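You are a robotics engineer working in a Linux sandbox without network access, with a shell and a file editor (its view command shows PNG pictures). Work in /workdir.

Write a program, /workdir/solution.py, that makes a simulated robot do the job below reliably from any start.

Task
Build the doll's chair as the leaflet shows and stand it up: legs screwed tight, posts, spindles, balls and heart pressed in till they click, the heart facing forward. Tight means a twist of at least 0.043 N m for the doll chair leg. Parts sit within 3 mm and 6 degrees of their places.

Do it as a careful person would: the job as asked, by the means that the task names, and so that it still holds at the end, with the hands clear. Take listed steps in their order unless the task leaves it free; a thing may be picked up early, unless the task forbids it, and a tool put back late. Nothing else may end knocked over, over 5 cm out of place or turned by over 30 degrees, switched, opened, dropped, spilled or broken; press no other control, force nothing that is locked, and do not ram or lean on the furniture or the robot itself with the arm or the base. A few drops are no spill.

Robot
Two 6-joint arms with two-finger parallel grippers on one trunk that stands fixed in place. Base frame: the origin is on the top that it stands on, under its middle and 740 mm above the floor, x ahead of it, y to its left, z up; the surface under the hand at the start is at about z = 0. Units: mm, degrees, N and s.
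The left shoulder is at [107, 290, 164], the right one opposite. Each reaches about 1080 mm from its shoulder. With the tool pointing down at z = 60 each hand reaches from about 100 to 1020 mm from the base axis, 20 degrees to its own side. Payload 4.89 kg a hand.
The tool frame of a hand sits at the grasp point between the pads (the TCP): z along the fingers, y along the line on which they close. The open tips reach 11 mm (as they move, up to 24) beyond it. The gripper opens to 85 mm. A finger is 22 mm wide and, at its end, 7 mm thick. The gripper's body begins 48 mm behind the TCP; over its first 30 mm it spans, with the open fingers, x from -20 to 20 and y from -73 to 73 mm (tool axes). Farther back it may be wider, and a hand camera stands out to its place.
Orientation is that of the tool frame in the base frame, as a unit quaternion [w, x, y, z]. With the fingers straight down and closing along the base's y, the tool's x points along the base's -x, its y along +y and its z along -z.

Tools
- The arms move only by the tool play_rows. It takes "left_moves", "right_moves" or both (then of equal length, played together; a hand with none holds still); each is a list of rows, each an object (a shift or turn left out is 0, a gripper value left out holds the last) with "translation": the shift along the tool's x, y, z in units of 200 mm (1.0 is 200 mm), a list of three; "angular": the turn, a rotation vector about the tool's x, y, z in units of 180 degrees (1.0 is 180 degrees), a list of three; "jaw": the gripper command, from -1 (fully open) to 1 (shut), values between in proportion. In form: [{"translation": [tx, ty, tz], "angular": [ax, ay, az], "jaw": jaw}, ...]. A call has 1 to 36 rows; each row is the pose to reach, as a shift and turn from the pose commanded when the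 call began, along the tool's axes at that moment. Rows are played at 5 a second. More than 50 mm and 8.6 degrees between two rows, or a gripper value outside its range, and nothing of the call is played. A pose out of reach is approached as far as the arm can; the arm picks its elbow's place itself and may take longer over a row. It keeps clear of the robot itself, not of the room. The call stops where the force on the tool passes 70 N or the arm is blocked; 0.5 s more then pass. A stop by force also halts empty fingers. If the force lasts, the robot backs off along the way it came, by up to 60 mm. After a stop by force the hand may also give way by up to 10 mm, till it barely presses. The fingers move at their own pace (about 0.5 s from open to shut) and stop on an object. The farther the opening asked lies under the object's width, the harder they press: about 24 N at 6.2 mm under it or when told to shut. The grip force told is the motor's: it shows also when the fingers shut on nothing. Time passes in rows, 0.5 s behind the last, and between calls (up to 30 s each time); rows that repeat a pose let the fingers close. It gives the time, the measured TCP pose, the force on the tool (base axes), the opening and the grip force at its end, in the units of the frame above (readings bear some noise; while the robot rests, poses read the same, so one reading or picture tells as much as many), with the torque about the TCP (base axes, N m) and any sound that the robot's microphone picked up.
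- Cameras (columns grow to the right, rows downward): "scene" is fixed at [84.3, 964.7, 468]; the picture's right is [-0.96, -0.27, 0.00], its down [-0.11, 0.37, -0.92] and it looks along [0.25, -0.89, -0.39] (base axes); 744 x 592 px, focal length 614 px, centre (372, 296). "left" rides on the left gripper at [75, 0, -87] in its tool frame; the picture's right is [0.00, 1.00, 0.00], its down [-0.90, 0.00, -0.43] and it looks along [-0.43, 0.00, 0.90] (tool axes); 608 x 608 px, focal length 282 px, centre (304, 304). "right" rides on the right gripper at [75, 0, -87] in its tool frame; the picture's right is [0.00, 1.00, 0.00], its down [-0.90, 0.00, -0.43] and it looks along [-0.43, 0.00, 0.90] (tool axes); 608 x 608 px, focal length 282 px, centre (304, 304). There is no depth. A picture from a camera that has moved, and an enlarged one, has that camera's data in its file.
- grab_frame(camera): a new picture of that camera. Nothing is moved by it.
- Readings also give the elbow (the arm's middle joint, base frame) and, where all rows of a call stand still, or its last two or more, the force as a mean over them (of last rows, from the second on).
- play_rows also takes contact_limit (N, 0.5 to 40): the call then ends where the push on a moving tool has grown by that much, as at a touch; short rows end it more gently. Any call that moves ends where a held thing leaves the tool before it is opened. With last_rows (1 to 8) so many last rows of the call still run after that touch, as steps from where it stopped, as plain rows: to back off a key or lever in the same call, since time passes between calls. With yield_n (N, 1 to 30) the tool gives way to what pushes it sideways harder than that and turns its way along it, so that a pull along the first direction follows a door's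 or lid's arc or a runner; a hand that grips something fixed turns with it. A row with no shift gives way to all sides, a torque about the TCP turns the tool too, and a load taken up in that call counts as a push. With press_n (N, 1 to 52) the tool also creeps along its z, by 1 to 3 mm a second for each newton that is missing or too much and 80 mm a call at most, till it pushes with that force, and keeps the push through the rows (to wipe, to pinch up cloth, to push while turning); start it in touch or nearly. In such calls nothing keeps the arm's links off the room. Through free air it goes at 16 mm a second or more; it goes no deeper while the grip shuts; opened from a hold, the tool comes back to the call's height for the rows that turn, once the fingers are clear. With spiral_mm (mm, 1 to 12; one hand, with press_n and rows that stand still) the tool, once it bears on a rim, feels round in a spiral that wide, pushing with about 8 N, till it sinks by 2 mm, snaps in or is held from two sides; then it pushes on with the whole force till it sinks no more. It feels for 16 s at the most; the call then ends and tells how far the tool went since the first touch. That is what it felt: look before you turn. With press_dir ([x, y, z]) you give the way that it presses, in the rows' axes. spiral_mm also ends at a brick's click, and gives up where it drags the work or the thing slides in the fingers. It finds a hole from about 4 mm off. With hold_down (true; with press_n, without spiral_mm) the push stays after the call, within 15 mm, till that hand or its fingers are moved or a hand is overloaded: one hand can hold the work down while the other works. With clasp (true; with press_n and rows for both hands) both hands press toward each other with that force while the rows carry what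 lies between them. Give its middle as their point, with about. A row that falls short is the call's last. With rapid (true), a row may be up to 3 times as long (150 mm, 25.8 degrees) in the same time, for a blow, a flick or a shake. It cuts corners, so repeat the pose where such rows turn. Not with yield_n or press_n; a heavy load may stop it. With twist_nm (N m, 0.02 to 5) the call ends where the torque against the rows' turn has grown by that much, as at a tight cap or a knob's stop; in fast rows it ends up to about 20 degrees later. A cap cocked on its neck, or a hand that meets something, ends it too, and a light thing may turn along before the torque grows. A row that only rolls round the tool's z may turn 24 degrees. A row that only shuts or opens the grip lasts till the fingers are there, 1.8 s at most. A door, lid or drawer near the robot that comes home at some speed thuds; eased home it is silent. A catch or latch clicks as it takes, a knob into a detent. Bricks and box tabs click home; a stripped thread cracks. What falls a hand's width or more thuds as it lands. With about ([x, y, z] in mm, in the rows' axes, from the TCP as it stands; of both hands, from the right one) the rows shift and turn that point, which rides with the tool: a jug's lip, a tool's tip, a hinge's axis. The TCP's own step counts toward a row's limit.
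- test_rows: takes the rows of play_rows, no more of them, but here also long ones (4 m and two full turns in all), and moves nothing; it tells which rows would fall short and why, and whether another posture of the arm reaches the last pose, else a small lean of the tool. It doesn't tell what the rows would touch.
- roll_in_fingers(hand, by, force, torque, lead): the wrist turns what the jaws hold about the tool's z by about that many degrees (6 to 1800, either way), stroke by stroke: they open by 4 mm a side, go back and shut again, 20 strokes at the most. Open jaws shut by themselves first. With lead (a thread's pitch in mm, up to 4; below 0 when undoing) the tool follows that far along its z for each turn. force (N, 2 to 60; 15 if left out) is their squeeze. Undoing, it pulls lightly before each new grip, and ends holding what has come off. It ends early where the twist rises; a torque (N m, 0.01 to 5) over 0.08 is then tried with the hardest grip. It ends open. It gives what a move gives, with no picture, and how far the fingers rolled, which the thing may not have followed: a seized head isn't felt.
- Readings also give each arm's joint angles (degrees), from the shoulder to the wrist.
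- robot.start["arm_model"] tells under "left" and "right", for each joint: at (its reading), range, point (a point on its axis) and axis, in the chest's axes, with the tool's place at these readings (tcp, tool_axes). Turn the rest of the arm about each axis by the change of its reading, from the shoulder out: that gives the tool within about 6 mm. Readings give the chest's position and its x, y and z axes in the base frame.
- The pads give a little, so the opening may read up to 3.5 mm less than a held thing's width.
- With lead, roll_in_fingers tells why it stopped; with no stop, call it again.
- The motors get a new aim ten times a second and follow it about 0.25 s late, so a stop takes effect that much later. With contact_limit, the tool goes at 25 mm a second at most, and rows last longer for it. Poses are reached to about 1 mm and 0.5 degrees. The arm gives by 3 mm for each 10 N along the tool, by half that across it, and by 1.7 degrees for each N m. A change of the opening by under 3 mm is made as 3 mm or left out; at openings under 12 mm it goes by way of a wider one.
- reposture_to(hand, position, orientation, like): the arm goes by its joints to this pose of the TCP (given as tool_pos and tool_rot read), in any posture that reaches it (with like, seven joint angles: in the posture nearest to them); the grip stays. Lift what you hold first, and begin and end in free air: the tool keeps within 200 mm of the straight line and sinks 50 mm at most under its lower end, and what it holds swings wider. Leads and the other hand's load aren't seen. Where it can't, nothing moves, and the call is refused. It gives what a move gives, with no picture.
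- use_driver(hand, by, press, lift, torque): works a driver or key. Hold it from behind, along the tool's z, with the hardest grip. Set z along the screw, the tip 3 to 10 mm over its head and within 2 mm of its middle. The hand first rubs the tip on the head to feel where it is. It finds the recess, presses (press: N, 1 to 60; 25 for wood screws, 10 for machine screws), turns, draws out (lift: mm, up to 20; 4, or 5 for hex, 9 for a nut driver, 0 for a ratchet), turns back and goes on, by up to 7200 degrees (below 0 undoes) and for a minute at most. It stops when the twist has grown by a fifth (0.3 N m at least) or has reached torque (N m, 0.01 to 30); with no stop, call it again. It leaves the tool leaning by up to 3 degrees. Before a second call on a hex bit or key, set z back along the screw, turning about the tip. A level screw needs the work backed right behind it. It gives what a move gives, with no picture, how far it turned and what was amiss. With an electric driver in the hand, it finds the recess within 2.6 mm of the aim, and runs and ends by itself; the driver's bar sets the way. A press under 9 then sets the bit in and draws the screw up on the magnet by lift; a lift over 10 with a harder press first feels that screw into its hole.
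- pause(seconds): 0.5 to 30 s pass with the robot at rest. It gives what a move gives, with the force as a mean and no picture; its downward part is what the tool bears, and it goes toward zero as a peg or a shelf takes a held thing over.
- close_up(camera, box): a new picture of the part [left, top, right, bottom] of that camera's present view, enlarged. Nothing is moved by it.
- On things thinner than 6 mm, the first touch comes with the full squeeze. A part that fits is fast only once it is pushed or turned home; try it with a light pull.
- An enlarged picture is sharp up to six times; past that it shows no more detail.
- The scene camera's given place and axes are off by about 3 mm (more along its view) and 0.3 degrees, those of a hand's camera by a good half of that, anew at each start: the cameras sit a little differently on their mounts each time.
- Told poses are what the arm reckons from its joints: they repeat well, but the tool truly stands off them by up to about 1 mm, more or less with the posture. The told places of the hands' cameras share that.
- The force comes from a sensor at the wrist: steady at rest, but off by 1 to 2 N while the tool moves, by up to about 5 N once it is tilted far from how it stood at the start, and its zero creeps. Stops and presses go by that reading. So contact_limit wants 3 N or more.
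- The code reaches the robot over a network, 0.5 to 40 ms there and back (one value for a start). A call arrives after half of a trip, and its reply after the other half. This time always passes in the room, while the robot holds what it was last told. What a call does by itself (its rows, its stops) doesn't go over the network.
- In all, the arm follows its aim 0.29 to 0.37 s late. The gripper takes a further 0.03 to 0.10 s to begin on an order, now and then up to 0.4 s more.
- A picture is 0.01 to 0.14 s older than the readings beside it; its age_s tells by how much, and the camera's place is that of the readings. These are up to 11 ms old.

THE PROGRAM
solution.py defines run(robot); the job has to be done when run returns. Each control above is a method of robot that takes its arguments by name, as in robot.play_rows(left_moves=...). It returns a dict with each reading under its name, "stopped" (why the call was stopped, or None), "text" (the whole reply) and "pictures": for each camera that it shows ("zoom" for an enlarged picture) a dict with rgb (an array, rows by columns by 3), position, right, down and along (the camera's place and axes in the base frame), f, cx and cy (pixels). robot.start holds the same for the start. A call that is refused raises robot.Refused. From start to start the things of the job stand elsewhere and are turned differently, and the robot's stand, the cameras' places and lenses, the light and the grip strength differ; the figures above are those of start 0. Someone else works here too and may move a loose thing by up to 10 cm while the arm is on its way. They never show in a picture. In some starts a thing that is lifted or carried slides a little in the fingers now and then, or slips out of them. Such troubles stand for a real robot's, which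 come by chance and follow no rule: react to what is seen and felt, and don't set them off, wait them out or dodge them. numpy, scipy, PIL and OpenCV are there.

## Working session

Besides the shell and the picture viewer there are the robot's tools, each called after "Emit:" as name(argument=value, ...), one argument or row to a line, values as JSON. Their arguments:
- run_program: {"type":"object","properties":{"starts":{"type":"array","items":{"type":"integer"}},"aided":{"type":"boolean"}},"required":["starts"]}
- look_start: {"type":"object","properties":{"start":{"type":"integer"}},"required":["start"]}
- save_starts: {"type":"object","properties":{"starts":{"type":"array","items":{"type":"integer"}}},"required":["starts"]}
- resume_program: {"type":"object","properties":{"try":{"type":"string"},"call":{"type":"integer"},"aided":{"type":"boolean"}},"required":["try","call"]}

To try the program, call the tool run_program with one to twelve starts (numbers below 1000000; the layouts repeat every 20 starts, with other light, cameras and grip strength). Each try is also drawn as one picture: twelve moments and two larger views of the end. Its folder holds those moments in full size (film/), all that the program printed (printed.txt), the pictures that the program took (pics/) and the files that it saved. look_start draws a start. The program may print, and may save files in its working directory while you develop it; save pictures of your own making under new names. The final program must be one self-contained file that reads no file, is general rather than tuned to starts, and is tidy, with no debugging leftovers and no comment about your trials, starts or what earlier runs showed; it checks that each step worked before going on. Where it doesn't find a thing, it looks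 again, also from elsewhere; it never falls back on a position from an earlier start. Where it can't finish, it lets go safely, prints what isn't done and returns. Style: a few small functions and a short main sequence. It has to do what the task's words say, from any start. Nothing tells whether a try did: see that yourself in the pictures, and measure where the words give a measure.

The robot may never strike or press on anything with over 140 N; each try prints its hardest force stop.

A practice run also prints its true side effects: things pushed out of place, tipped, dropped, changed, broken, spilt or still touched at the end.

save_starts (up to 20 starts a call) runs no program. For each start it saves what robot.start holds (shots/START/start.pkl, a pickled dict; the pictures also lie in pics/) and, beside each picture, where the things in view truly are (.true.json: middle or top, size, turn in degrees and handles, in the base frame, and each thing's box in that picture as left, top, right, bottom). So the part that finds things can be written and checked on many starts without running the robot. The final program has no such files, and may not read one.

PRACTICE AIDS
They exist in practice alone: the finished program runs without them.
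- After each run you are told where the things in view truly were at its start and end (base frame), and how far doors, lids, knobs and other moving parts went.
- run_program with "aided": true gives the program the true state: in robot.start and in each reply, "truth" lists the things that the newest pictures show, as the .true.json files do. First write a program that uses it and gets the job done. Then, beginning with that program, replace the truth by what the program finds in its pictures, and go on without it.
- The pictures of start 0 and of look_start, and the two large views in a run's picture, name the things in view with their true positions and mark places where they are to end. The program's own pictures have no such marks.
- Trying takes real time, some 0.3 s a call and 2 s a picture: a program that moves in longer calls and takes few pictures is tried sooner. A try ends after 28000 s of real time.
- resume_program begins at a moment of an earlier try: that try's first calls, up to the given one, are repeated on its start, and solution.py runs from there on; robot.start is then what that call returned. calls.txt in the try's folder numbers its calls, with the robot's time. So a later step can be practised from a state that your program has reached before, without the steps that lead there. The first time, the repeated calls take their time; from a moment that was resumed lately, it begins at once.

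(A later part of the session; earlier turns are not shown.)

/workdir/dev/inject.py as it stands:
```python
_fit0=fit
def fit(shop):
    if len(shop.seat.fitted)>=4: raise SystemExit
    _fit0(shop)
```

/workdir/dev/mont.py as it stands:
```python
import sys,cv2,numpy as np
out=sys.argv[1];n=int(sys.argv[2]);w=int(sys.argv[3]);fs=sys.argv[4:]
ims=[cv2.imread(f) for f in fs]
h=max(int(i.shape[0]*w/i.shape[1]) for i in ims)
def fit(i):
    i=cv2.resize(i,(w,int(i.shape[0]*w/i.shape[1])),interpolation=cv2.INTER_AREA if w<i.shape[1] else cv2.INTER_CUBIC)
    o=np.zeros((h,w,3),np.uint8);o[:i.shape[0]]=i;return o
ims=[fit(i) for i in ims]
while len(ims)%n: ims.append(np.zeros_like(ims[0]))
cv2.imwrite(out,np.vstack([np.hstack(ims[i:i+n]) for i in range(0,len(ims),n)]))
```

```bash
cd /workdir; cat src/g_steps.py
```

```text
# ---------------------------------------------------------------- choosing a grip

LEANS = ((0,), (12, -12), (24, -24), (40, -40))  # of a hand that has no room to be upright


def grip_of(kind, lean=0):
    """The tool's pose in the frame of a part that it takes as it stands."""
    return pose(kind.grip * Z) @ DOWN @ turn(Y, lean) @ pose(-kind.depth * Z)


def fallen_grip(part, lean):
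    """A lying part is taken aslant from its head end, with the corners of the fingertips."""
    kind, lean = part.kind, lean - 48
    slant = np.arccos(part.frame[2, 2]) + np.radians(lean)
    depth = FINGERTIP - (min(kind.girth) / 2 - 1 - 11 * abs(np.sin(slant))) / np.cos(slant)
    spin = 0 if kind.round else heading(-part.frame[2])
    return turn(Z, spin) @ grip_of(kind, lean) @ pose((kind.depth - depth) * Z)


def girth(kind, grip):
    return np.abs(grip[:2, 1]) @ kind.girth


def beside(socket, offset, height):
    """A frame above a socket, shifted along its x and toward the chair's front."""
    return pose(-offset[1] * Y) @ socket @ pose((offset[0], 0, height))


def headroom(kind):
    """How far above its place a part clears its neighbours."""
    return kind.outline[:, 2].max() + kind.peg + 25


def ways_home(shop, arm, grip):
    """The turns of the next socket that suit its part and that the arm can give it; best first."""
    kind, socket = shop.to_do[0]
    obstacles, ways = shop.obstacles(arm, shop.begun, planned=True), []
    aslant = kind.long and grip[2, 2] > -0.95
    for spin in range(0, 360, 30) if kind is LEG else range(150, 400, 30) if aslant else (0, 180):
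        way = socket @ turn(Z, spin)
        stations = [way @ pose(kind.peg * Z)] + [beside(way, kind.aside, h) for h in (kind.peg + 14, headroom(kind))]
        postures = [arm.chain.solve(shop.seat.frame @ station @ grip) for station in stations]
        if all(arm.room(angles, obstacles, girth(kind, grip) + 8) > -3 and abs(angles[5]) < 165 for angles in postures):
            ways.append((np.abs(postures[0] - arm.angles).sum(), way))
    return [way for _, way in sorted(ways, key=lambda item: item[0])]


def ways_to_take(arm, part, grip, obstacles):
    """A part's frames, turned to suit the hand, in which it can be taken; each with a merit."""
    opening = girth(part.kind, grip) + 14
    if part.upright:
        spins = range(0, 360, 15 if part.kind.round else 180)
    else:
        spins = [heading(-part.frame[2]) if part.kind.round else 0]
    for spin in spins:
        frame = part.frame @ turn(Z, spin)
        tool = frame @ grip
        low, high = arm.chain.solve(tool), arm.chain.solve(tool @ pose(-60 * Z))
        room = arm.room(low, obstacles, opening)
        if room > part.upright and arm.room(high, obstacles, opening) > 1:
            failures = sum(np.allclose(tool, earlier, atol=(0.7, 0.7, 0.7, 20)) for earlier in arm.tried)
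            effort = norm(origin(tool - arm.chain.base)) / 150 + abs(low[5] - arm.angles[5]) / 60 + arm.parked
            yield min(room, 15) - effort - 20 * failures, frame


def grips(shop, parts, leans):
    """The ways to take one of some parts so that it can be fitted next: merit, arm, part, its frame, grip."""
    for arm, lean, part in product(shop.arms, leans, [part for part in parts if part.kind is shop.next]):
        grip = grip_of(part.kind, lean) if part.upright else fallen_grip(part, lean)
        if ways_home(shop, arm, grip):
            for merit, frame in ways_to_take(arm, part, grip, shop.obstacles(arm, part, planned=True)):
                yield merit, arm, part, frame, grip


def choose_grip(shop, parts):
    options = []
    for leans in LEANS:
        options += grips(shop, parts, leans)
        if any(option[0] > -10 for option in options):
            break
    if not options:
        raise Trouble(f"no hand can take a {shop.next.name}")
    return max(options, key=lambda option: option[0])[1:]


# ---------------------------------------------------------------- fitting a part


def take(shop, parts):
    """Close a hand on one of some parts."""
    arm, part, part.frame, grip = choose_grip(shop, parts)
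    arm.tried.append(part.frame @ grip)
    shop.use(arm).travel(part.frame @ grip @ pose(-60 * Z), opening=girth(part.kind, grip) + 14)
    sight_waiting(arm, part)
    if part.upright:
        arm.move(part.frame @ grip @ pose(-55 * Z), rest=0)
        if arm.move(part.frame @ grip, step=5, rest=2, contact_limit=6):
            raise Trouble(f"the hand did not get to the {part.kind.name}")
    else:
        arm.move(pose(25 * Z) @ part.frame @ grip, step=20, rest=2)
        arm.touch(50)
        arm.shift(1.5 * Z, rest=2)
        part.frame = arm.tool @ inv(grip)
    arm.grasp(part, girth(part.kind, grip))
    return arm


def pick(shop):
    arm = take(shop, shop.parts)
    arm.shift(20 * Z, step=7, rest=0)
    return arm


def put_back(shop, arm):
    """Set what a hand holds down where it was taken."""
    shop.use(arm).travel(pose(25 * Z) @ arm.source @ inv(arm.hold))
    arm.touch(45)
    arm.let_go(16)


def sight_load(arm):
    """See how a part lies in the hand; a long one that is off has swung about the pads."""
    part, kind = arm.load, arm.load.kind
    reach, before = 22 if kind.long and arm.hold[2, 2] > -0.95 else 8, part.frame
    with suppress(Trouble):
        sight(arm, part, kind.foot, (*(reach - (reach - 2) * np.abs(arm.hold[1, :2])), 0), 0.15)
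        if kind.long:
            offset = origin(inv(part.frame) @ before)[0]
            part.frame = part.frame @ turn(Y, np.degrees(offset / kind.grip) * (abs(offset) > 2.5))
        arm.hold = inv(arm.tool) @ part.frame


def line_up(shop, arm):
    """Carry a part next to its hole and see exactly how both lie. Gives its frame once it is home."""
    kind, seat = arm.load.kind, shop.seat
    ways = ways_home(shop, arm, inv(arm.hold))
    if not ways:
        raise Trouble(f"the {arm.name} hand cannot bring the {kind.name} to its place")
    socket = ways[0]
    shop.use(arm).travel(seat.frame @ beside(socket, kind.aside, headroom(kind)) @ inv(arm.hold))
    sight_chair(shop, arm)
    arm.move(seat.frame @ beside(socket, kind.aside, kind.peg + 14) @ inv(arm.hold), step=30, rest=4)
    if kind.bore:
        sight(arm, seat, [hole(kind, socket)], (4, 4, 0), 0.4)
    else:
        sight_chair(shop, arm)
    sight_load(arm)
    feel_length(arm, seat.frame @ beside(socket, kind.spot, kind.peg))
    sight_load(arm)
    return seat.frame @ socket


def feel_length(arm, spot):
    """Set a part on a known spot, to tell how far it sticks out of the hand."""
    arm.move(pose(14 * Z) @ spot @ inv(arm.hold))
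    if not arm.touch(30):
        raise Trouble(f"the {arm.load.kind.name} did not meet the chair")
    arm.hold = inv(arm.tool) @ pose(origin(spot - arm.load.frame) * Z) @ arm.load.frame
    arm.shift(3 * Z, rest=2)


def feel_in(arm, home):
    """Try the hole and the spots round it till the part sinks in."""
    part, kind = arm.load, arm.load.kind
    mouth = origin(home) + kind.peg * Z
    arm.settle(pose((kind.peg + 2.5) * Z) @ home @ inv(arm.hold))
    start, miss = arm.here, at(mouth - origin(part.frame), 0)
    spots = sorted(lattice(span(4, 1), span(4, 1)), key=lambda spot: norm((spot - miss) @ home[:3, :2] * [0.7, 1]))
    for spot in spots[:30]:
        arm.settle(pose(spot) @ start)
        arm.touch(kind.entry + 4.5)
        if origin(part.frame)[2] < mouth[2] - kind.entry:
            return
        arm.move(pose(spot) @ start, rest=0)
    raise Trouble(f"the {kind.name} did not find its hole")


def screw(shop, arm, home):
    """Turn a leg in, stroke by stroke, till it resists."""
    leg, side = arm.load, arm.chain.mirror[1, 1]
    arm.press(6)
    axis = at(origin(home), origin(leg.frame)[2])
    for stroke in range(9):
        arm.press(1)
        arm.release(12)
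        upright = flat(axis + 100 * Z, heading(-arm.aim[:3, 0])) @ DOWN
        arm.move(upright, rest=0)
        arm.roll(-168 - side * arm.angles[5])
        arm.settle(pose(origin(upright), arm.aim[:3, :3]))
        arm.grasp(leg, 16)
        if arm.roll(168 - side * arm.angles[5], step=22 if stroke < 4 else 8, press_n=8, twist_nm=0.06):
            for _ in range(int(min(170 - side * arm.angles[5], 40) / 8)):
                arm.roll(8, step=4, press_n=12)
                if arm.read("torque")[2] > 0.08:
                    return
    raise Trouble("the leg did not get tight")


def press_home(shop, arm, home):
    """Push a part in till it clicks: through the grip, or else with a fingertip."""
    kind, clicks = arm.load.kind, shop.clicks
    for force in (12, 17, 21):
        arm.press(force)
        if shop.clicks > clicks:
            return
    arm.press(1)
    arm.release()
    top = origin(home) + (np.max(kind.bulk[:, 2] + kind.bulk[:, 3]) + FINGERTIP + 12) * Z
    arm.shift((top - origin(arm.tool)) * Z, step=15)
    arm.move(flat(top, heading(-arm.aim[:3, 0])) @ DOWN @ pose(3 * Y), opening=0, rest=4)
    arm.touch(16)
    for force in (20, 28, 36):
        arm.press(force)
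        if shop.clicks > clicks:
            return
    raise Trouble(f"the {kind.name} did not click")


def seat_rail(shop, arm, home):
    arm.touch(8)
    arm.press(12)
    if origin(arm.load.frame - home)[2] > 2:
        raise Trouble("the top rail did not go down")


def fit(shop):
    """Fit the next part of the plan, or go on with one that is begun."""
    kind, socket = shop.to_do[0]
    part, shop.begun = shop.begun, None
    if part:
        home = part.frame = shop.seat.frame @ socket
        arm = take(shop, [part])
    else:
        arm = next((arm for arm in shop.arms if arm.load), None) or pick(shop)
        part, home = arm.load, line_up(shop, arm)
        feel_in(arm, home)
    shop.begun = part
    try:
        {LEG: screw, RAIL: seat_rail}.get(kind, press_home)(shop, arm, home)
        shop.parts.remove(part)
        shop.seat.fitted.append((kind, socket))
        shop.begun = None
    finally:
        arm.press(1)
        arm.let_go()


# ---------------------------------------------------------------- standing the chair up

EDGE_GRIPS = [pose(62 * X, np.c_[side * Y, -side * Z, -X]) for side in (1, -1)]  # in the seat's frame
LEG_GRIPS = [socket @ turn(Z, heading(origin(inv(socket))) + spin) @ grip_of(LEG)
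             for (_, socket), spin in product(PLAN[:2], (90, 270))]
IN_THE_AIR = pose(100 * Z)


def roll_way(arm, stand, grip):
    """The poses, last first, through which the hand turns the chair over; and that roll."""
    last = IN_THE_AIR @ stand @ grip
    angles = arm.chain.solve(last)
    roll = 180 * (1 if angles is None else np.sign(angles[5]) * arm.chain.mirror[1, 1])
    return [last @ turn(Z, -share * roll) for share in np.linspace(0, 1, 7)], roll


def stand_room(shop, stand, grip, things):
    """The least clearance while the left hand takes the chair over, turns it and sets it down at a place."""
    arm = shop.left
    room = gap(carried(stand, shop.seat.bulk), things)
    if room > 8:
        room = min(room, arm.room(arm.chain.solve(stand @ grip), things, 30))
    if room > 8:
        way, _ = roll_way(arm, stand, grip)
        chair = carried(inv(grip), shop.seat.bulk)
        rooms = [arm.room(arm.chain.solve(tool), things, 20, chair) for tool in way]
        rooms += [arm.room(arm.chain.solve(tool @ pose(-55 * Z)), things, 50) for tool in (way[-1], stand @ grip)]
        room = min(room, *rooms)
    return room


def giver_room(shop, leg_grip, stand, grip):
    """The least clearance while the right hand lifts the chair by a leg and hands it over."""
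    arm, seat, taking = shop.right, shop.seat, roll_way(shop.left, stand, grip)[0][-1]
    stations = ((seat.frame, shop.things(seat)), (taking @ inv(grip), shop.left.bulk(shop.left.chain.solve(taking))))
    return min(arm.room(arm.chain.solve(pose(rise * Z) @ frame @ leg_grip), obstacles, 32)
               for (frame, obstacles), rise in product(stations, (0, 80)))


def can_finish(shop, stand, leans):
    """Whether the remaining parts can be taken and fitted with the chair at a place."""
    trial = copy(shop)
    trial.seat = Part(SEAT, stand, list(shop.seat.fitted))
    trial.parts = [trial.seat] + [part for part in shop.parts if part is not shop.seat]
    for item in shop.to_do:
        option = next(grips(trial, trial.parts, leans), None)
        if option:
            trial.parts.remove(option[2])
        elif not trial.lacks(trial.next):
            return False
        trial.seat.fitted.append(item)
    return True


def choose_stand(shop):
    """Where the chair is to stand, its back toward the robot, and how the left and the right hand hold it."""
    things, options = shop.things(shop.seat), []
    for place, yaw, grip in product(lattice(range(170, 480, 25), range(-60, 380, 25)), range(50, 130, 10), EDGE_GRIPS):
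        stand = flat(place, yaw) @ STANDING
        room = stand_room(shop, stand, grip, things)
        if room > 8 and not any(np.allclose(stand @ grip, old, atol=(0.3, 0.3, 0.3, 40)) for old in shop.left.tried):
            effort = norm(origin(stand - shop.seat.frame)[:2]) + abs(yaw - 90)
            options.append((min(room, 25) - effort / 25, stand, grip))
    options = sorted(options, key=lambda option: -option[0])[:60]
    for leans, (_, stand, grip) in product([*accumulate(LEANS), None], options):
        rooms = [giver_room(shop, leg_grip, stand, grip) for leg_grip in LEG_GRIPS]
        if max(rooms) > 0 and (leans is None or can_finish(shop, stand, leans)):
            return stand, grip, LEG_GRIPS[np.argmax(np.minimum(rooms, 20))]
    raise Trouble("there is no room to stand the chair")


def lift_by_leg(shop, arm, grip):
    seat = shop.seat
    arm.travel(pose(80 * Z) @ seat.frame @ grip, opening=32)
    sight_chair(shop, arm)
    arm.move(pose(50 * Z) @ seat.frame @ grip, rest=0)
    if arm.move(seat.frame @ grip, step=5, rest=2, contact_limit=6):
        raise Trouble("the hand did not get to the chair's leg")
    arm.grasp(seat, LEG.girth[0])
    arm.shift(30 * Z, step=5, rest=0)


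def hand_over(giver, taker, taking):
    taker.travel(taking @ pose(-55 * Z), opening=60)
    try:
        if taker.move(taking, step=5, contact_limit=5):
            raise Trouble(f"the {taker.name} hand did not get to the seat's edge")
        taker.grasp(giver.load, SEAT.girth[0])
    except Trouble:
        taker.let_go()
        raise
    giver.let_go(16)
    giver.park()


def stand_up(shop):
    """The right hand lifts the chair by a leg; the left one takes it by the edge, turns it over and sets it down."""
    giver, taker = shop.right, shop.left
    if shop.seat.upright:
        return
    stand, grip, leg_grip = choose_stand(shop)
    taker.tried.append(stand @ grip)
    way, roll = roll_way(taker, stand, grip)
    shop.use(taker).fold(taker.chain.solve(way[-1])[0])
    lift_by_leg(shop, giver, leg_grip)
    giver.travel(way[-1] @ inv(grip) @ leg_grip)
    hand_over(giver, taker, way[-1])
    taker.hold, taker.source = inv(grip), stand
    taker.roll(roll, step=8)
    taker.move(pose(16 * Z) @ stand @ grip, step=20)
    if not taker.shift(-28 * Z, step=2, rest=0, contact_limit=4):
        raise Trouble("the chair did not meet the table")
    taker.let_go(25)
    shop.seat.frame = stand
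```

```bash
cd /workdir/dev; rm -f inject.py; ./mk; cat mk; cat lg; cat mv; cat rep.py; cat sv.py
```

```text
1470 solution.py
#!/bin/bash
# mk [final | resume-state-file]
cd /workdir; cat src/*.py > solution.py
if [ "$1" != final ]; then cat dev/footer.py >> solution.py; [ -n "$1" ] && sed -i "s#^RESUME=None#RESUME='/workdir/$1'#" solution.py; fi
python3 -m py_compile solution.py && wc -l solution.py
#!/bin/bash
awk -v a=$2 -v b=$3 -F'[[|]' '$2>=a && $2<=b' /workdir/runs/$1/log.txt | sed -E 's/\[ +/[/g; s/ +\]/]/g; s/ +/ /g; s/ r=\[-?0\. -?0\. / r=[/; s/ sight / /; s/ -?0\.\]/]/g' | cut -c1-${4:-150}
#!/bin/bash
# mv run from to
awk -v a=$2 -v b=$3 -F'[[|]' '$2>=a && $2<=b' /workdir/runs/$1*/moves.txt | sed -E "s/stopped in row.*(held)/STOP held/; s/stopped in row.*/STOP/; s/\{'(contact_limit|press_n)': /{/; s/, /,/g; s/ +/ /g" | cut -c1-200
def rep(f,a,b,n=1):
    import glob
    f=glob.glob(f'/workdir/src/{f}_*.py')[0] if len(f)==1 else f
    s=open(f).read(); assert s.count(a)>=1,(f,a); assert n==0 or s.count(a)==n,(s.count(a),a); open(f,'w').write(s.replace(a,b))
def fn(f,name,new):
    """replace a def (top-level or method) by new text"""
    import glob,re
    f=glob.glob(f'/workdir/src/{f}_*.py')[0]; s=open(f).read()
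    m=re.search(r'^( *)def '+name+r'\(.*?\n(?=\n*(?:\Z|(?!\1 )(?!\n)))',s,re.S|re.M); assert m,name
    new=new.strip('\n')
    open(f,'w').write(s[:m.start()]+(new+'\n'+s[m.end():] if new else s[m.end():].lstrip('\n')))
# offline survey harness
from t5 import *
import os,re
def pics(run,a,b):
    """survey pictures (first of each lookout) taken between two calls"""
    ns=[int(re.match(r'\[(\d+)',l)[1]) for l in open(f'/workdir/runs/{run}/moves.txt') if 'travel<look_round' in l]
    ps=[P(f'/workdir/runs/{run}/z{n+k:04d}') for n in ns if a<=n<=b for k in (1,2) if os.path.exists(f'/workdir/runs/{run}/z{n+k:04d}.pkl')]
    st=glob.glob(f'/workdir/runs/{run}/state*.pkl')
    if st and a>50:
        arms=pickle.load(open(st[0],'rb'))['arms']
        for p in ps: p.camera=p.told@arms[p.d['hand']=='right'][1]
    return ps
def truth(ps,key):
    return sorted({(tuple(t['centre']),t['tilt']) for p in ps for t in p.d['truth'] or [] if key in t['name']})
```

Emit:
run_program(
  starts=[24,52,77,30],
  aided=true,
)

```text
start 24: the program ran to its end; ended at 1250 s after 693 calls; force stops 0; side effects: none; picture: runs/028_start24/film.png
truly, at the start (base frame, mm): doll chair seat middle [323.0, 18.0, 9.0], turned 93.0 degrees; chair top rail middle [426.0, 24.0, 14.0], turned -87.0 degrees; doll chair leg middle [133.0, 243.0, 66.0], turned -118.0 degrees; doll chair leg middle [205.0, 276.0, 65.0], turned -118.0 degrees; doll chair leg middle [177.0, 223.0, 65.0], turned -118.0 degrees; chair back post middle [173.0, -66.0, 81.0], turned 78.0 degrees; chair back post middle [154.0, -154.0, 81.0], turned 78.0 degrees; chair spindle middle [163.0, -110.0, 79.0], turned 78.0 degrees; chair spindle middle [128.0, -34.0, 79.0], turned 78.0 degrees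; chair spindle middle [119.0, -78.0, 79.0], turned 78.0 degrees; chair spindle middle [110.0, -122.0, 79.0], turned 78.0 degrees; chair spindle middle [101.0, -166.0, 79.0], turned 78.0 degrees; chair ball finial middle [207.0, 378.0, 13.0], turned -29.0 degrees; chair ball finial middle [426.0, -79.0, 13.0], turned -14.0 degrees; wooden heart middle [281.0, 412.0, 19.0], turned 24.0 degrees; chair leaflet middle [576.0, 56.0, 133.0], turned -89.0 degrees
truly, at the end (base frame, mm): doll chair seat middle [292.0, 40.0, 109.0], turned 71.0 degrees; chair top rail middle [239.0, 57.0, 252.0], turned -109.0 degrees; doll chair leg middle [355.0, 77.0, 55.0], turned -63.0 degrees; doll chair leg middle [246.0, -3.0, 55.0], turned -64.0 degrees; doll chair leg middle [281.0, 102.0, 55.0], turned -47.0 degrees; doll chair leg middle [320.0, -27.0, 55.0], turned -65.0 degrees; chair back post middle [260.0, 117.0, 179.0], turned 72.0 degrees; chair back post middle [219.0, -2.0, 179.0], turned 73.0 degrees; chair spindle middle [253.0, 97.0, 177.0], turned 58.0 degrees; chair spindle middle [240.0, 57.0, 177.0], turned 73.0 degrees; chair spindle middle [233.0, 38.0, 177.0], turned 58.0 degrees; chair spindle middle [246.0, 77.0, 177.0], turned -2.0 degrees; chair spindle middle [226.0, 18.0, 177.0], turned 73.0 degrees; chair ball finial middle [259.0, 117.0, 271.0], turned -1.0 degrees; chair ball finial middle [219.0, -3.0, 271.0], turned 13.0 degrees; wooden heart middle [239.0, 57.0, 277.0], turned -108.0 degrees
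Trouble: the hand did not get to the heart.
Trouble: the hand did not get to the heart.
The chair is built.

start 52: the program ran to its end; ended at 1398 s after 723 calls; force stops 0; side effects: none; picture: runs/028_start52/film.png
truly, at the start (base frame, mm): doll chair seat middle [380.0, 186.0, 9.0], turned 89.0 degrees; chair top rail middle [486.0, 145.0, 14.0], turned 86.0 degrees; doll chair leg middle [300.0, 422.0, 65.0], turned -91.0 degrees; doll chair leg middle [299.0, 362.0, 65.0], turned -91.0 degrees; doll chair leg middle [360.0, 421.0, 65.0], turned -91.0 degrees; doll chair leg middle [359.0, 361.0, 65.0], turned -91.0 degrees; chair back post middle [358.0, -5.0, 81.0], turned 123.0 degrees; chair back post middle [407.0, -80.0, 81.0], turned 123.0 degrees; chair spindle middle [382.0, -42.0, 79.0], turned 123.0 degrees; chair spindle middle [304.0, -13.0, 79.0], turned 123.0 degrees; chair spindle middle [328.0, -51.0, 79.0], turned 123.0 degrees; chair spindle middle [352.0, -88.0, 79.0], turned 123.0 degrees; chair spindle middle [377.0, -126.0, 79.0], turned 123.0 degrees; chair ball finial middle [219.0, 261.0, 13.0], turned 128.0 degrees; chair ball finial middle [376.0, 303.0, 13.0], turned 147.0 degrees; wooden heart middle [267.0, 207.0, 19.0], turned 23.0 degrees
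truly, at the end (base frame, mm): doll chair seat middle [217.0, 67.0, 109.0], turned 51.0 degrees; chair top rail middle [486.0, 145.0, 14.0], turned 86.0 degrees; doll chair leg middle [159.0, 43.0, 55.0], turned -86.0 degrees; doll chair leg middle [289.0, 79.0, 55.0], turned -101.0 degrees; doll chair leg middle [220.0, -6.0, 55.0], turned -101.0 degrees; chair back post middle [214.0, 151.0, 179.0], turned 51.0 degrees; chair back post middle [135.0, 53.0, 179.0], turned -130.0 degrees; chair spindle middle [148.0, 69.0, 177.0], turned 156.0 degrees; chair spindle middle [304.0, -13.0, 79.0], turned 123.0 degrees; chair spindle middle [328.0, -51.0, 79.0], turned 123.0 degrees; chair spindle middle [352.0, -88.0, 79.0], turned 123.0 degrees; chair spindle middle [105.0, 152.0, 5.0], turned 145.0 degrees; chair ball finial middle [219.0, 261.0, 13.0], turned 128.0 degrees; chair ball finial middle [376.0, 303.0, 13.0], turned 147.0 degrees; wooden heart middle [267.0, 207.0, 19.0], turned 23.0 degrees
Trouble: the spindle slipped out of the fingers.
Trouble: no seat is to be seen.
Trouble: no seat is to be seen.
Trouble: no seat is to be seen.
Trouble: no seat is to be seen.
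Stopped: 5 tries in a row failed. Not done: spindle, spindle, spindle, spindle, top rail, ball, ball, heart.

start 77: the program ran to its end; ended at 1052 s after 594 calls; force stops 0; side effects: none; picture: runs/028_start77/film.png
truly, at the start (base frame, mm): doll chair seat middle [359.0, 68.0, 9.0], turned 92.0 degrees; chair top rail middle [167.0, 38.0, 14.0], turned -155.0 degrees; doll chair leg middle [163.0, 279.0, 65.0], turned -77.0 degrees; doll chair leg middle [176.0, 221.0, 65.0], turned -77.0 degrees; doll chair leg middle [222.0, 293.0, 65.0], turned -77.0 degrees; doll chair leg middle [235.0, 234.0, 65.0], turned -77.0 degrees; chair back post middle [399.0, -113.0, 81.0], turned 114.0 degrees; chair back post middle [436.0, -195.0, 81.0], turned 114.0 degrees; chair spindle middle [417.0, -154.0, 79.0], turned 114.0 degrees; chair spindle middle [344.0, -113.0, 79.0], turned 114.0 degrees; chair spindle middle [363.0, -154.0, 79.0], turned 114.0 degrees; chair spindle middle [381.0, -195.0, 79.0], turned 114.0 degrees; chair spindle middle [399.0, -236.0, 79.0], turned 114.0 degrees; chair ball finial middle [202.0, 369.0, 13.0], turned -97.0 degrees; chair ball finial middle [470.0, -7.0, 13.0], turned -52.0 degrees; wooden heart middle [369.0, 176.0, 19.0], turned -157.0 degrees
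truly, at the end (base frame, mm): doll chair seat middle [322.0, 14.0, 109.0], turned 49.0 degrees; chair top rail middle [280.0, 51.0, 252.0], turned -131.0 degrees; doll chair leg middle [322.0, -59.0, 55.0], turned -130.0 degrees; doll chair leg middle [263.0, -8.0, 55.0], turned -115.0 degrees; chair back post middle [239.0, 3.0, 179.0], turned 51.0 degrees; chair ball finial middle [322.0, 99.0, 271.0], turned -169.0 degrees; chair ball finial middle [239.0, 4.0, 271.0], turned -110.0 degrees; wooden heart middle [280.0, 51.0, 277.0], turned -132.0 degrees
The chair is built.

start 30: the program ran to its end; ended at 1036 s after 596 calls; force stops 0; side effects: none; picture: runs/028_start30/film.png
truly, at the start (base frame, mm): doll chair seat middle [274.0, -35.0, 9.0], turned 109.0 degrees; chair top rail middle [439.0, -67.0, 14.0], turned 108.0 degrees; doll chair leg middle [169.0, 237.0, 65.0], turned -96.0 degrees; doll chair leg middle [163.0, 177.0, 65.0], turned -96.0 degrees; doll chair leg middle [229.0, 231.0, 65.0], turned -96.0 degrees; doll chair leg middle [223.0, 171.0, 65.0], turned -96.0 degrees; chair back post middle [242.0, -203.0, 81.0], turned 78.0 degrees; chair back post middle [224.0, -291.0, 81.0], turned 78.0 degrees; chair spindle middle [233.0, -247.0, 79.0], turned 78.0 degrees; chair spindle middle [198.0, -170.0, 79.0], turned 78.0 degrees; chair spindle middle [189.0, -214.0, 79.0], turned 78.0 degrees; chair spindle middle [179.0, -258.0, 79.0], turned 78.0 degrees; chair spindle middle [170.0, -302.0, 79.0], turned 78.0 degrees; chair ball finial middle [445.0, 192.0, 13.0], turned 64.0 degrees; chair ball finial middle [154.0, -37.0, 13.0], turned -110.0 degrees; wooden heart middle [425.0, 59.0, 19.0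], turned 55.0 degrees
truly, at the end (base frame, mm): doll chair seat middle [296.0, -37.0, 109.0], turned 70.0 degrees; chair top rail middle [244.0, -18.0, 252.0], turned 70.0 degrees; doll chair leg middle [322.0, -105.0, 55.0], turned -66.0 degrees; doll chair leg middle [249.0, -78.0, 55.0], turned -65.0 degrees; doll chair leg middle [286.0, 25.0, 55.0], turned -66.0 degrees; chair back post middle [266.0, 42.0, 179.0], turned 71.0 degrees; chair back post middle [222.0, -77.0, 179.0], turned 71.0 degrees; chair spindle middle [237.0, -37.0, 177.0], turned 115.0 degrees; chair spindle middle [244.0, -18.0, 177.0], turned 25.0 degrees; chair spindle middle [230.0, -57.0, 177.0], turned 55.0 degrees; chair spindle middle [251.0, 2.0, 177.0], turned 56.0 degrees; chair spindle middle [258.0, 22.0, 177.0], turned 101.0 degrees; chair ball finial middle [265.0, 42.0, 271.0], turned -45.0 degrees; chair ball finial middle [222.0, -77.0, 271.0], turned -159.0 degrees; wooden heart middle [244.0, -18.0, 278.0], turned 71.0 degrees
The chair is built.
```

```bash
cd /workdir; grep -n '!!' runs/028_start52/log.txt runs/028_start24/log.txt; tail -32 runs/028_start52/log.txt | cut -c1-220; grep DONE runs/028_start77/log.txt | tail -1
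```

```text
runs/028_start52/log.txt:84:[411|774] !! Trouble: the spindle slipped out of the fingers.
runs/028_start52/log.txt:86:[488|898] !! Trouble: no seat is to be seen.
runs/028_start52/log.txt:87:[566|1054] !! Trouble: no seat is to be seen.
runs/028_start52/log.txt:88:[644|1207] !! Trouble: no seat is to be seen.
runs/028_start52/log.txt:89:[722|1366] !! Trouble: no seat is to be seen.
runs/028_start52/log.txt:90:[722|1366] !! Stopped: 5 tries in a row failed. Not done: spindle, spindle, spindle, spindle, top rail, ball, ball, heart.
runs/028_start24/log.txt:145:[574|1063] !! Trouble: the hand did not get to the heart.
runs/028_start24/log.txt:150:[607|1125] !! Trouble: the hand did not get to the heart.
runs/028_start24/log.txt:167:[692|1244] !! The chair is built.
[349|676]  sight load r post  s=0.26 d=[ 0.1 -0.   0. ] r=[ 0.  0. -0.] at [222.6 142.3 120.8] err=[-0.2  0.7 -0.2] dyaw=0.0 tilt=0
[353|681]  in after 4 calls, off [0.7 0.1 5.1]
[355|682]     ['press', 'press_home'] ['heard: snap']
[358|688] DONE 5 real 600s
[358|688] grip 0s right post [407.4 -82.2  10. ] lean 0
[360|693]  sight take r post  s=0.45 d=[-2.6  1.1 -0. ] r=[ 0.  0. -0.] at [406.8 -79.4  10. ] err=[-0.2  0.6 -0. ] dyaw=0.0 tilt=0
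[366|705]  sight chair r seat  s=0.45 d=[-0.9  1.5  0. ] r=[ 0.   0.  -1.9] at [215.8  67.8 109. ] err=[-0.2  0.8 -0. ] dyaw=-0.4 tilt=0
[368|709]  sight line_up r seat  s=0.75 d=[0.2 0.2 0. ] r=[0. 0. 0.] at [215.8  68.1 109. ] err=[-0.2  1.1 -0. ] dyaw=-0.4 tilt=0
[369|709]  sight load r post  s=0.36 d=[ 0.7  0.4 -0. ] r=[-0. -0. -0.] at [146.6  43.9 131.9] err=[-1.1  0.8 -0.1] dyaw=0.0 tilt=0
[373|714]  sight load r post  s=0.28 d=[-0.5 -0.2  0. ] r=[ 0. -0. -0.] at [143.5  44.6 121. ] err=[-1.2  0.5 -0. ] dyaw=0.0 tilt=0
[376|718]  in after 3 calls, off [-0.1  0.   4.3]
[378|720]     ['press', 'press_home'] ['heard: snap']
[381|725] DONE 6 real 627s
[381|725] grip 1s right spindle [382.5 -44.7  10. ] lean 0
[383|729]  sight take r spindle  s=0.37 d=[0.5 3.6 0. ] r=[ 0.  0. -0.] at [381.8 -41.1  10. ] err=[-0.2  0.9  0. ] dyaw=0.0 tilt=0
[389|739]  sight chair r seat  s=0.46 d=[ 0.3 -0.6  0. ] r=[ 0.  0. -0.] at [216.4  68.  109. ] err=[-0.6  1.  -0. ] dyaw=-0.4 tilt=0
[391|743]  sight line_up r seat  s=0.69 d=[-0.2  0.2  0. ] r=[ 0.  0. -0.] at [216.2  68.  109. ] err=[-0.8  1.  -0. ] dyaw=-0.4 tilt=0
[392|743]  sight load r spindle  s=0.51 d=[-0.2 -0.   0. ] r=[-0. -0. -0.] at [175.9  46.8 132.3] err=[-0.3  0.7  0.3] dyaw=0.0 tilt=0
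[396|748]  sight load r spindle  s=0.41 d=[ 0.7 -0.1 -0. ] r=[0. 0. 0.] at [158.6  62.2 120.8] err=[-0.5  1.2 -0.2] dyaw=0.0 tilt=0
[399|752]  in after 3 calls, off [-0.4 -0.3  5.5]
[401|753]     ['press', 'press_home'] ['heard: snap']
[404|758] DONE 7 real 654s
[404|758] grip 0s right spindle [ 378.1 -128.6   10. ] lean 0
[406|763]  sight take r spindle  s=0.50 d=[-2.6  2.4  0. ] r=[0. 0. 0.] at [ 376.8 -125.3   10. ] err=[-0.2  0.7  0. ] dyaw=0.0 tilt=0
[411|770]     ['travel', 'line_up'] ['heard: thud', 'stopped in row 18 (right hand): the held thing left the tool; the commanded pose is now the measured one']
[411|774] !! Trouble: the spindle slipped out of the fingers.
[412|774]     ['travel', 'look_round'] ['heard: thud']
[488|898] !! Trouble: no seat is to be seen.
[566|1054] !! Trouble: no seat is to be seen.
[644|1207] !! Trouble: no seat is to be seen.
[722|1366] !! Trouble: no seat is to be seen.
[722|1366] !! Stopped: 5 tries in a row failed. Not done: spindle, spindle, spindle, spindle, top rail, ball, ball, heart.
[587|1045] DONE 15 real 890s
```

```bash
cd /workdir/dev; ./mv 028_start52 407 440 | cut -c1-170; ls ../runs/028_start52/z04[1-3]*.png; python3 mont.py m.jpg 4 400 $(ls ../runs/028_start52/z04[1-3]*.png | sed -n '1,4p;9,12p')
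```

```text
[407|764.1] r take<pick p=[376.8,-125.4,183.3] q6=51.3 F=[0.1,0.4,0.5] T=[-0.03,0.0,-0.01] w=22.4 g=0.1 
[408|767.5] r take<pick {6} p=[377.2,-125.3,128.4] q6=51.3 F=[0.9,1.0,0.7] T=[-0.12,0.13,-0.02] w=22.4 g=0.2 
[409|768.6] r grasp<take p=[377.2,-125.3,128.4] q6=51.3 F=[0.9,0.9,0.9] T=[-0.09,0.14,-0.03] w=8.0 g=34.1 
[410|769.8] r pick<fit p=[376.7,-125.6,147.5] q6=51.3 F=[-0.1,0.9,-0.8] T=[-0.11,0.01,-0.03] w=8.0 g=33.8 held err=[-0.7 0.3 0.1] dyaw=0.0 tilt=0
[411|773.7] r travel<line_up p=[189.3,64.2,392.0] q6=8.9 F=[0.5,0.3,0.3] T=[-0.01,0.09,-0.04] w=0.0 g=24.4 heard: thud | STOP held err=[ 41.2 -5.4 165.6] dyaw=0.0 tilt=0
[412|777.4] r travel<look_round p=[280.0,-159.8,430.6] q6=27.0 F=[0.2,0.5,-0.1] T=[-0.03,0.06,-0.04] w=0.0 g=24.5 heard: thud 
[415|780.5] r travel<look_round p=[430.0,-39.7,430.0] q6=31.4 F=[-0.2,0.1,0.0] T=[-0.02,-0.03,-0.03] w=0.0 g=24.4 
[418|781.9] r sound_out<look_round p=[402.1,-5.1,428.9] q6=36.3 F=[0.7,0.7,0.3] T=[-0.06,0.1,-0.03] w=0.0 g=24.6 
[421|783.5] r sound_out<look_round p=[458.2,-4.3,431.0] q6=33.0 F=[-0.4,0.2,-0.6] T=[-0.02,-0.05,-0.03] w=0.0 g=24.6 
[424|788.7] r travel<fold p=[-12.1,-259.3,490.0] q6=72.1 F=[0.4,1.2,0.5] T=[-0.16,0.09,-0.06] w=0.0 g=24.4 
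[425|793.6] l travel<look_round p=[280.0,192.2,428.1] q6=21.4 F=[-0.2,-0.5,0.5] T=[0.07,-0.06,0.01] w=42.8 g=0.2 
[428|796.4] l travel<look_round p=[439.7,205.5,428.8] q6=12.0 F=[-0.3,0.0,0.8] T=[0.01,-0.05,0.02] w=42.8 g=0.0 
[431|797.9] l sound_out<look_round p=[411.9,170.5,429.2] q6=17.7 F=[0.2,0.2,0.7] T=[-0.03,0.01,0.02] w=42.8 g=0.0 
[434|799.5] l sound_out<look_round p=[468.1,171.2,428.1] q6=15.5 F=[0.2,-0.6,-0.2] T=[0.07,0.02,0.02] w=42.8 g=0.0 
[437|817.7] l travel<fold p=[-12.7,254.9,493.0] q6=56.3 F=[0.6,-0.5,0.1] T=[0.07,0.05,0.0] w=42.8 g=0.1 
[438|821.0] r travel<look_round p=[239.6,-210.0,430.3] q6=20.4 F=[0.2,1.3,-0.3] T=[-0.18,0.05,-0.04] w=0.0 g=24.7 
../runs/028_start52/z0413.png
../runs/028_start52/z0414.png
../runs/028_start52/z0416.png
../runs/028_start52/z0417.png
../runs/028_start52/z0419.png
../runs/028_start52/z0420.png
../runs/028_start52/z0422.png
../runs/028_start52/z0423.png
../runs/028_start52/z0426.png
../runs/028_start52/z0427.png
../runs/028_start52/z0429.png
../runs/028_start52/z0430.png
../runs/028_start52/z0432.png
../runs/028_start52/z0433.png
../runs/028_start52/z0435.png
../runs/028_start52/z0436.png
../runs/028_start52/z0439.png
```

View /workdir/dev/m.jpg

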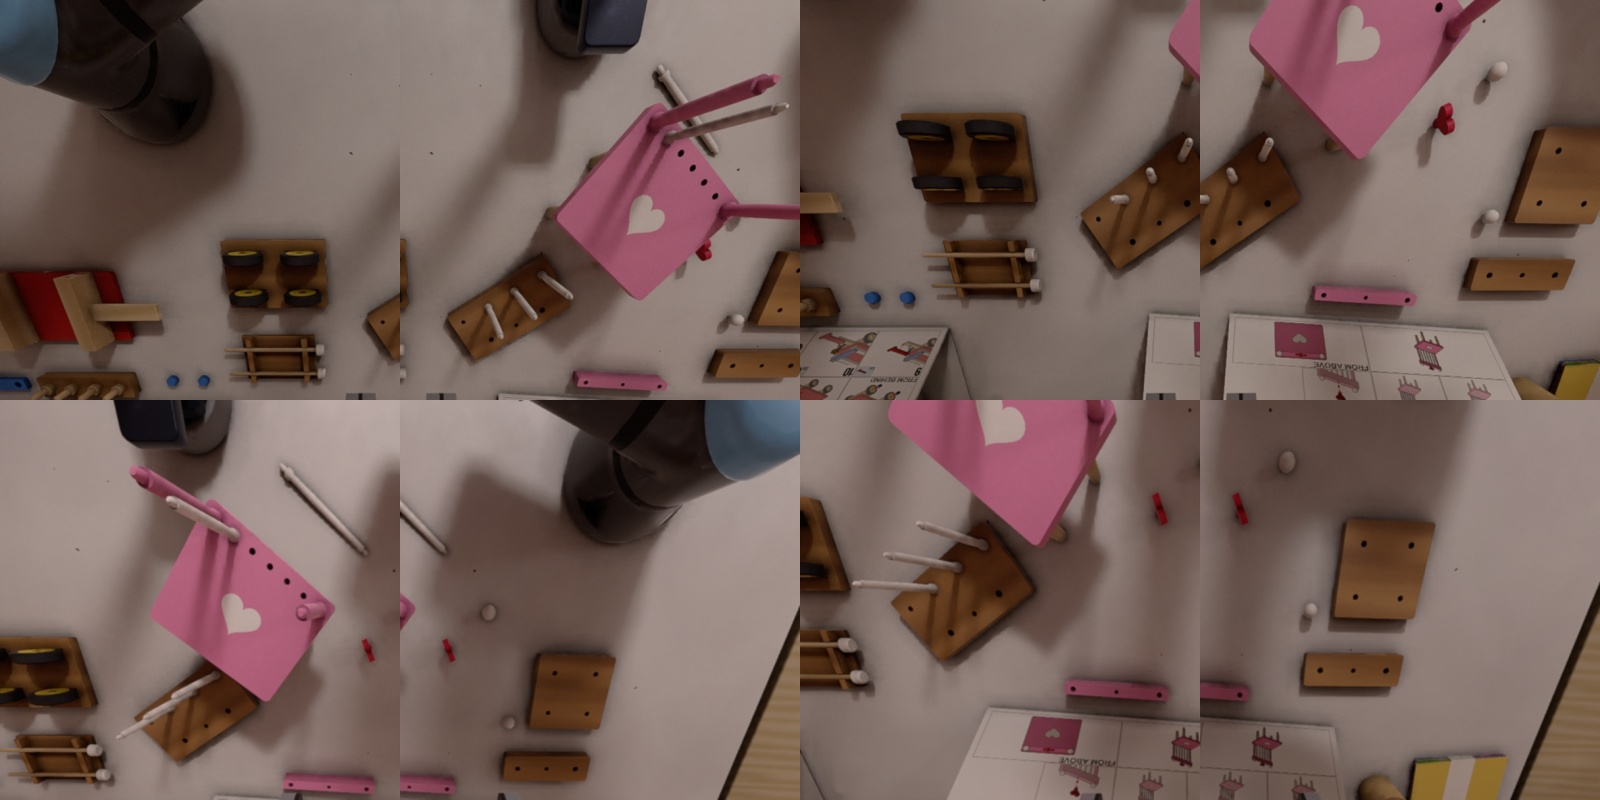

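```bash
cd /workdir/dev; cat t5.py | head -40; cat lib.py; ./mv 028_start24 570 576; ./mv 028_start24 604 608;  ./lg 028_start24 565 693 170
```

```text
# offline planning check on true layouts
from lib import *
import json
KN={'seat':SEAT,'leg':LEG,'post':POST,'spindle':SPINDLE,'rail':RAIL,'finial':BALL,'heart':HEART}
class Fake:
    def __init__(s,st): s.start=st
    def grab_frame(s,camera): return s.start
def world(i):
    st=pickle.load(open(f'/workdir/shots/{i}/start.pkl','rb')); shop=Shop(Fake(st)); T={}
    for f in glob.glob(f'/workdir/shots/{i}/pics/*.true.json'):
        for t in json.load(open(f))['things']: T[t['name'],tuple(t['centre'])]=t
    for t in T.values():
        k=KN.get(t['name'].split()[-1])
        if k is SEAT: shop.seat.frame=flat(at(t['centre'],0),t['yaw'])@UPTURNED; shop.parts.append(shop.seat)
        elif k: shop.parts.append(Part(k,flat(at(t['centre'],t['foot_top_z'][0]),t['yaw'])))
    L=np.array([origin(p.frame) for p in shop.parts if p.kind is LEG]); shop.parts.append(Part(HOLDERS[0],flat(at(L.mean(0),0),heading(L[1]-L[0]))))
    Q=np.array([origin(p.frame) for p in shop.parts if p.kind is POST]); shop.parts.append(Part(HOLDERS[1],flat(at(Q.mean(0),0),heading(Q[1]-Q[0]))@pose(-25*Y)))
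    for t in T.values():
        if t['name']=='chair leaflet': shop.clutter=carried(flat(at(t['centre'],0),t['yaw']),spheres(np.array([(x,y,(y+96)*265/193) for x in span(210,21) for y in span(96,12)]),5))
    for n in('left','right'): st[n+'_joint angles']=np.insert(PARKED+(n=='left'),2,0)
    return shop
if __name__=='__main__':
  for i in map(int,sys.argv[1:]):
    shop=world(i); t0=time.time(); out=[]
    for n,(kind,socket) in enumerate(PLAN):
        try:
            if n==4:
                stand,grip,lg=choose_stand(shop); out.append(f'| {origin(shop.seat.frame)[:2]}->{origin(stand)[:2]} {heading(stand[:,0]):.0f} room{stand_room(shop,stand,grip,shop.things(shop.seat)):.0f}|')
                shop.seat.frame=stand
            if not any(p.kind is kind for p in shop.parts): out.append('?')
            else:
                arm,part,_,g=choose_grip(shop,shop.parts); shop.parts.remove(part); out.append(f"{kind.name[0]}{arm.name[0].upper()}"+('' if g[2,2]<-.999 else f"{np.degrees(np.arccos(-g[2,2])):.0f}"))
        except Trouble as e: out.append(f'!!{e} {[origin(p.frame)[:2].tolist() for p in shop.parts if p.kind is kind]}')
        shop.seat.fitted.append((kind,socket))
    print(i,f'{time.time()-t0:.0f}s',*out,flush=True)
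import glob,sys,pickle,time
sys.path.insert(0,'/workdir/dev')
import u
exec(''.join(open(f).read() for f in sorted(glob.glob('/workdir/src/*.py'))))
np.set_printoptions(precision=2,suppress=True,linewidth=200)
def P(f): 
    d=u.load(f); p=Picture(d,np.eye(4)); p.d=d; return p
[570|1056.6] l travel<take p=[283.9,374.2,149.1] q6=142.6 F=[-0.6,-0.8,-0.7] T=[0.08,-0.12,0.02] w=21.7 g=0.1 
[571|1059.3] l travel<take p=[277.0,416.1,99.6] q6=167.9 F=[0.0,0.0,-0.8] T=[0.01,-0.03,0.04] w=21.7 g=0.2 
[573|1060.5] l take<pick p=[280.7,412.4,94.7] q6=169.7 F=[-0.4,-0.5,-1.2] T=[0.07,-0.07,0.02] w=21.7 g=0.1 
[574|1063.0] l take<pick {6} p=[280.7,412.5,55.4] q6=169.6 F=[-0.3,-0.2,-0.9] T=[0.02,-0.08,0.03] w=21.7 g=0.1 left hand out of reach,approached as far as the arm can: row 9 (row 9: the arm would meet
[575|1068.3] l travel<fold p=[-8.8,253.9,490.1] q6=149.7 F=[-0.1,0.1,-1.3] T=[-0.01,-0.03,0.01] w=21.7 g=0.0 
[576|1071.8] r travel<look_round p=[279.0,-156.6,431.5] q6=26.0 F=[-0.3,-0.3,0.2] T=[0.08,-0.01,-0.05] w=27.0 g=0.1 
[604|1120.7] l travel<take p=[278.7,413.9,100.1] q6=168.4 F=[-0.2,0.5,-0.6] T=[-0.08,-0.05,0.03] w=21.7 g=0.0 
[606|1121.9] l take<pick p=[280.4,411.3,95.1] q6=169.5 F=[-0.2,-0.1,-1.5] T=[-0.02,-0.05,0.02] w=21.7 g=0.1 
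[607|1124.6] l take<pick {6} p=[280.3,412.1,56.2] q6=169.3 F=[0.1,-1.2,-0.9] T=[0.17,-0.04,0.03] w=21.7 g=0.1 left hand out of reach,approached as far as the arm can: row 10 (row 10: the arm would mee
[608|1129.9] l travel<fold p=[-9.4,253.9,490.5] q6=149.4 F=[-0.3,-0.4,-1.2] T=[0.05,-0.08,0.03] w=21.7 g=0.1 
[565|1039] ['press', 'press_home'] ['heard: snap']
[568|1044] DONE 14 real 879s
[568|1044] grip 0s left heart [280.2 412.3] lean 0
[572|1059] take l heart s=0.67 d=[-0.2 0.8] r=[0.] at [280.7 411.7] err=[-0.3 -0.3] dyaw=-0.0 tilt=0
[574|1063] !! Trouble: the hand did not get to the heart.
[603|1115] find_loose l heart s=0.61 d=[0.1 -1.1] r=[-4.4] at [280.6 411.1] err=[-0.4 -0.9] dyaw=-0.2 tilt=0
[603|1115] survey 45s 383 seat [291 41]; leg [253 -372]; spin [139 -103]; knob [404 273]; hear [281 411]
[603|1115] grip 0s left heart [280.6 411.1] lean 0
[605|1121] take l heart s=0.71 d=[-0. -0.3] r=[-0.] at [280.5 411.4] err=[-0.5 -0.6] dyaw=-0.3 tilt=0
[607|1125] !! Trouble: the hand did not get to the heart.
[635|1174] find_loose l heart s=0.61 d=[0.2 -1.1] r=[-4.5] at [280.7 411.1] err=[-0.3 -0.9] dyaw=-0.4 tilt=0
[635|1174] survey 44s 349 seat [291 41]; leg [139 -141]; spin [139 -103]; knob [404 273]; hear [281 411]
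[635|1174] grip 0s left heart [280.7 411.1] lean 24
[637|1177] take l heart s=0.82 d=[0.3 0.1] r=[0.] at [280.9 411.3] err=[-0.1 -0.7] dyaw=-0.3 tilt=0
[643|1189] chair l seat s=0.41 d=[-0.9 -0.3] r=[0.2] at [290.7 39.8 109.] err=[-1.3 -0.2] dyaw=0.3 tilt=0
[645|1192] line_up l seat s=0.42 d=[0.3 0.4] r=[-0.] at [290.4 40.2 109.] err=[-1.6 0.2] dyaw=0.3 tilt=0
[646|1192] load l heart NONE s=0.16 d=[-2.2 -0.4] r=[-0.] at [234.3 47.9 280.4] err=[-0.6 1.7 -0.6] dyaw=-0.5 tilt=1
[650|1197] load l heart s=0.29 d=[-3.3 -0.] r=[0.] at [234.5 47.8 269.] err=[0.6 2.6] dyaw=-0.5 tilt=1
[682|1235] in after 32 calls, off [-2. -0.3 3.3]
[683|1235] ['press', 'press_home'] ['heard: snap']
[686|1241] DONE 15 real 1039s
[688|1244] chair l seat s=0.40 d=[-1. -0.7] r=[0.2] at [290.8 39.1 109.] err=[-1.2 -0.9] dyaw=0.4 tilt=0
[689|1244] check_chair l top rail s=0.53 d=[0. 0.2] r=[-0.] at [238.5 56.7 238.] err=[-0.5 -0.3] dyaw=0.4 tilt=0
[690|1244] check_chair l ball s=0.52 d=[0.9 0.3] r=[-0.] at [218.6 -2.2 258.] err=[-0.4 0.8] dyaw=0.0 tilt=0
[691|1244] check_chair l ball s=0.67 d=[-0. 0.] r=[-0.] at [258.6 116.3 258.] err=[-0.4 -0.7] dyaw=0.0 tilt=0
[692|1244] check_chair l heart s=0.51 d=[0.1 0.2] r=[-0.] at [238.5 56.7 258.] err=[-0.5 -0.3] dyaw=-0.6 tilt=0
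[692|1244] !! The chair is built.
```

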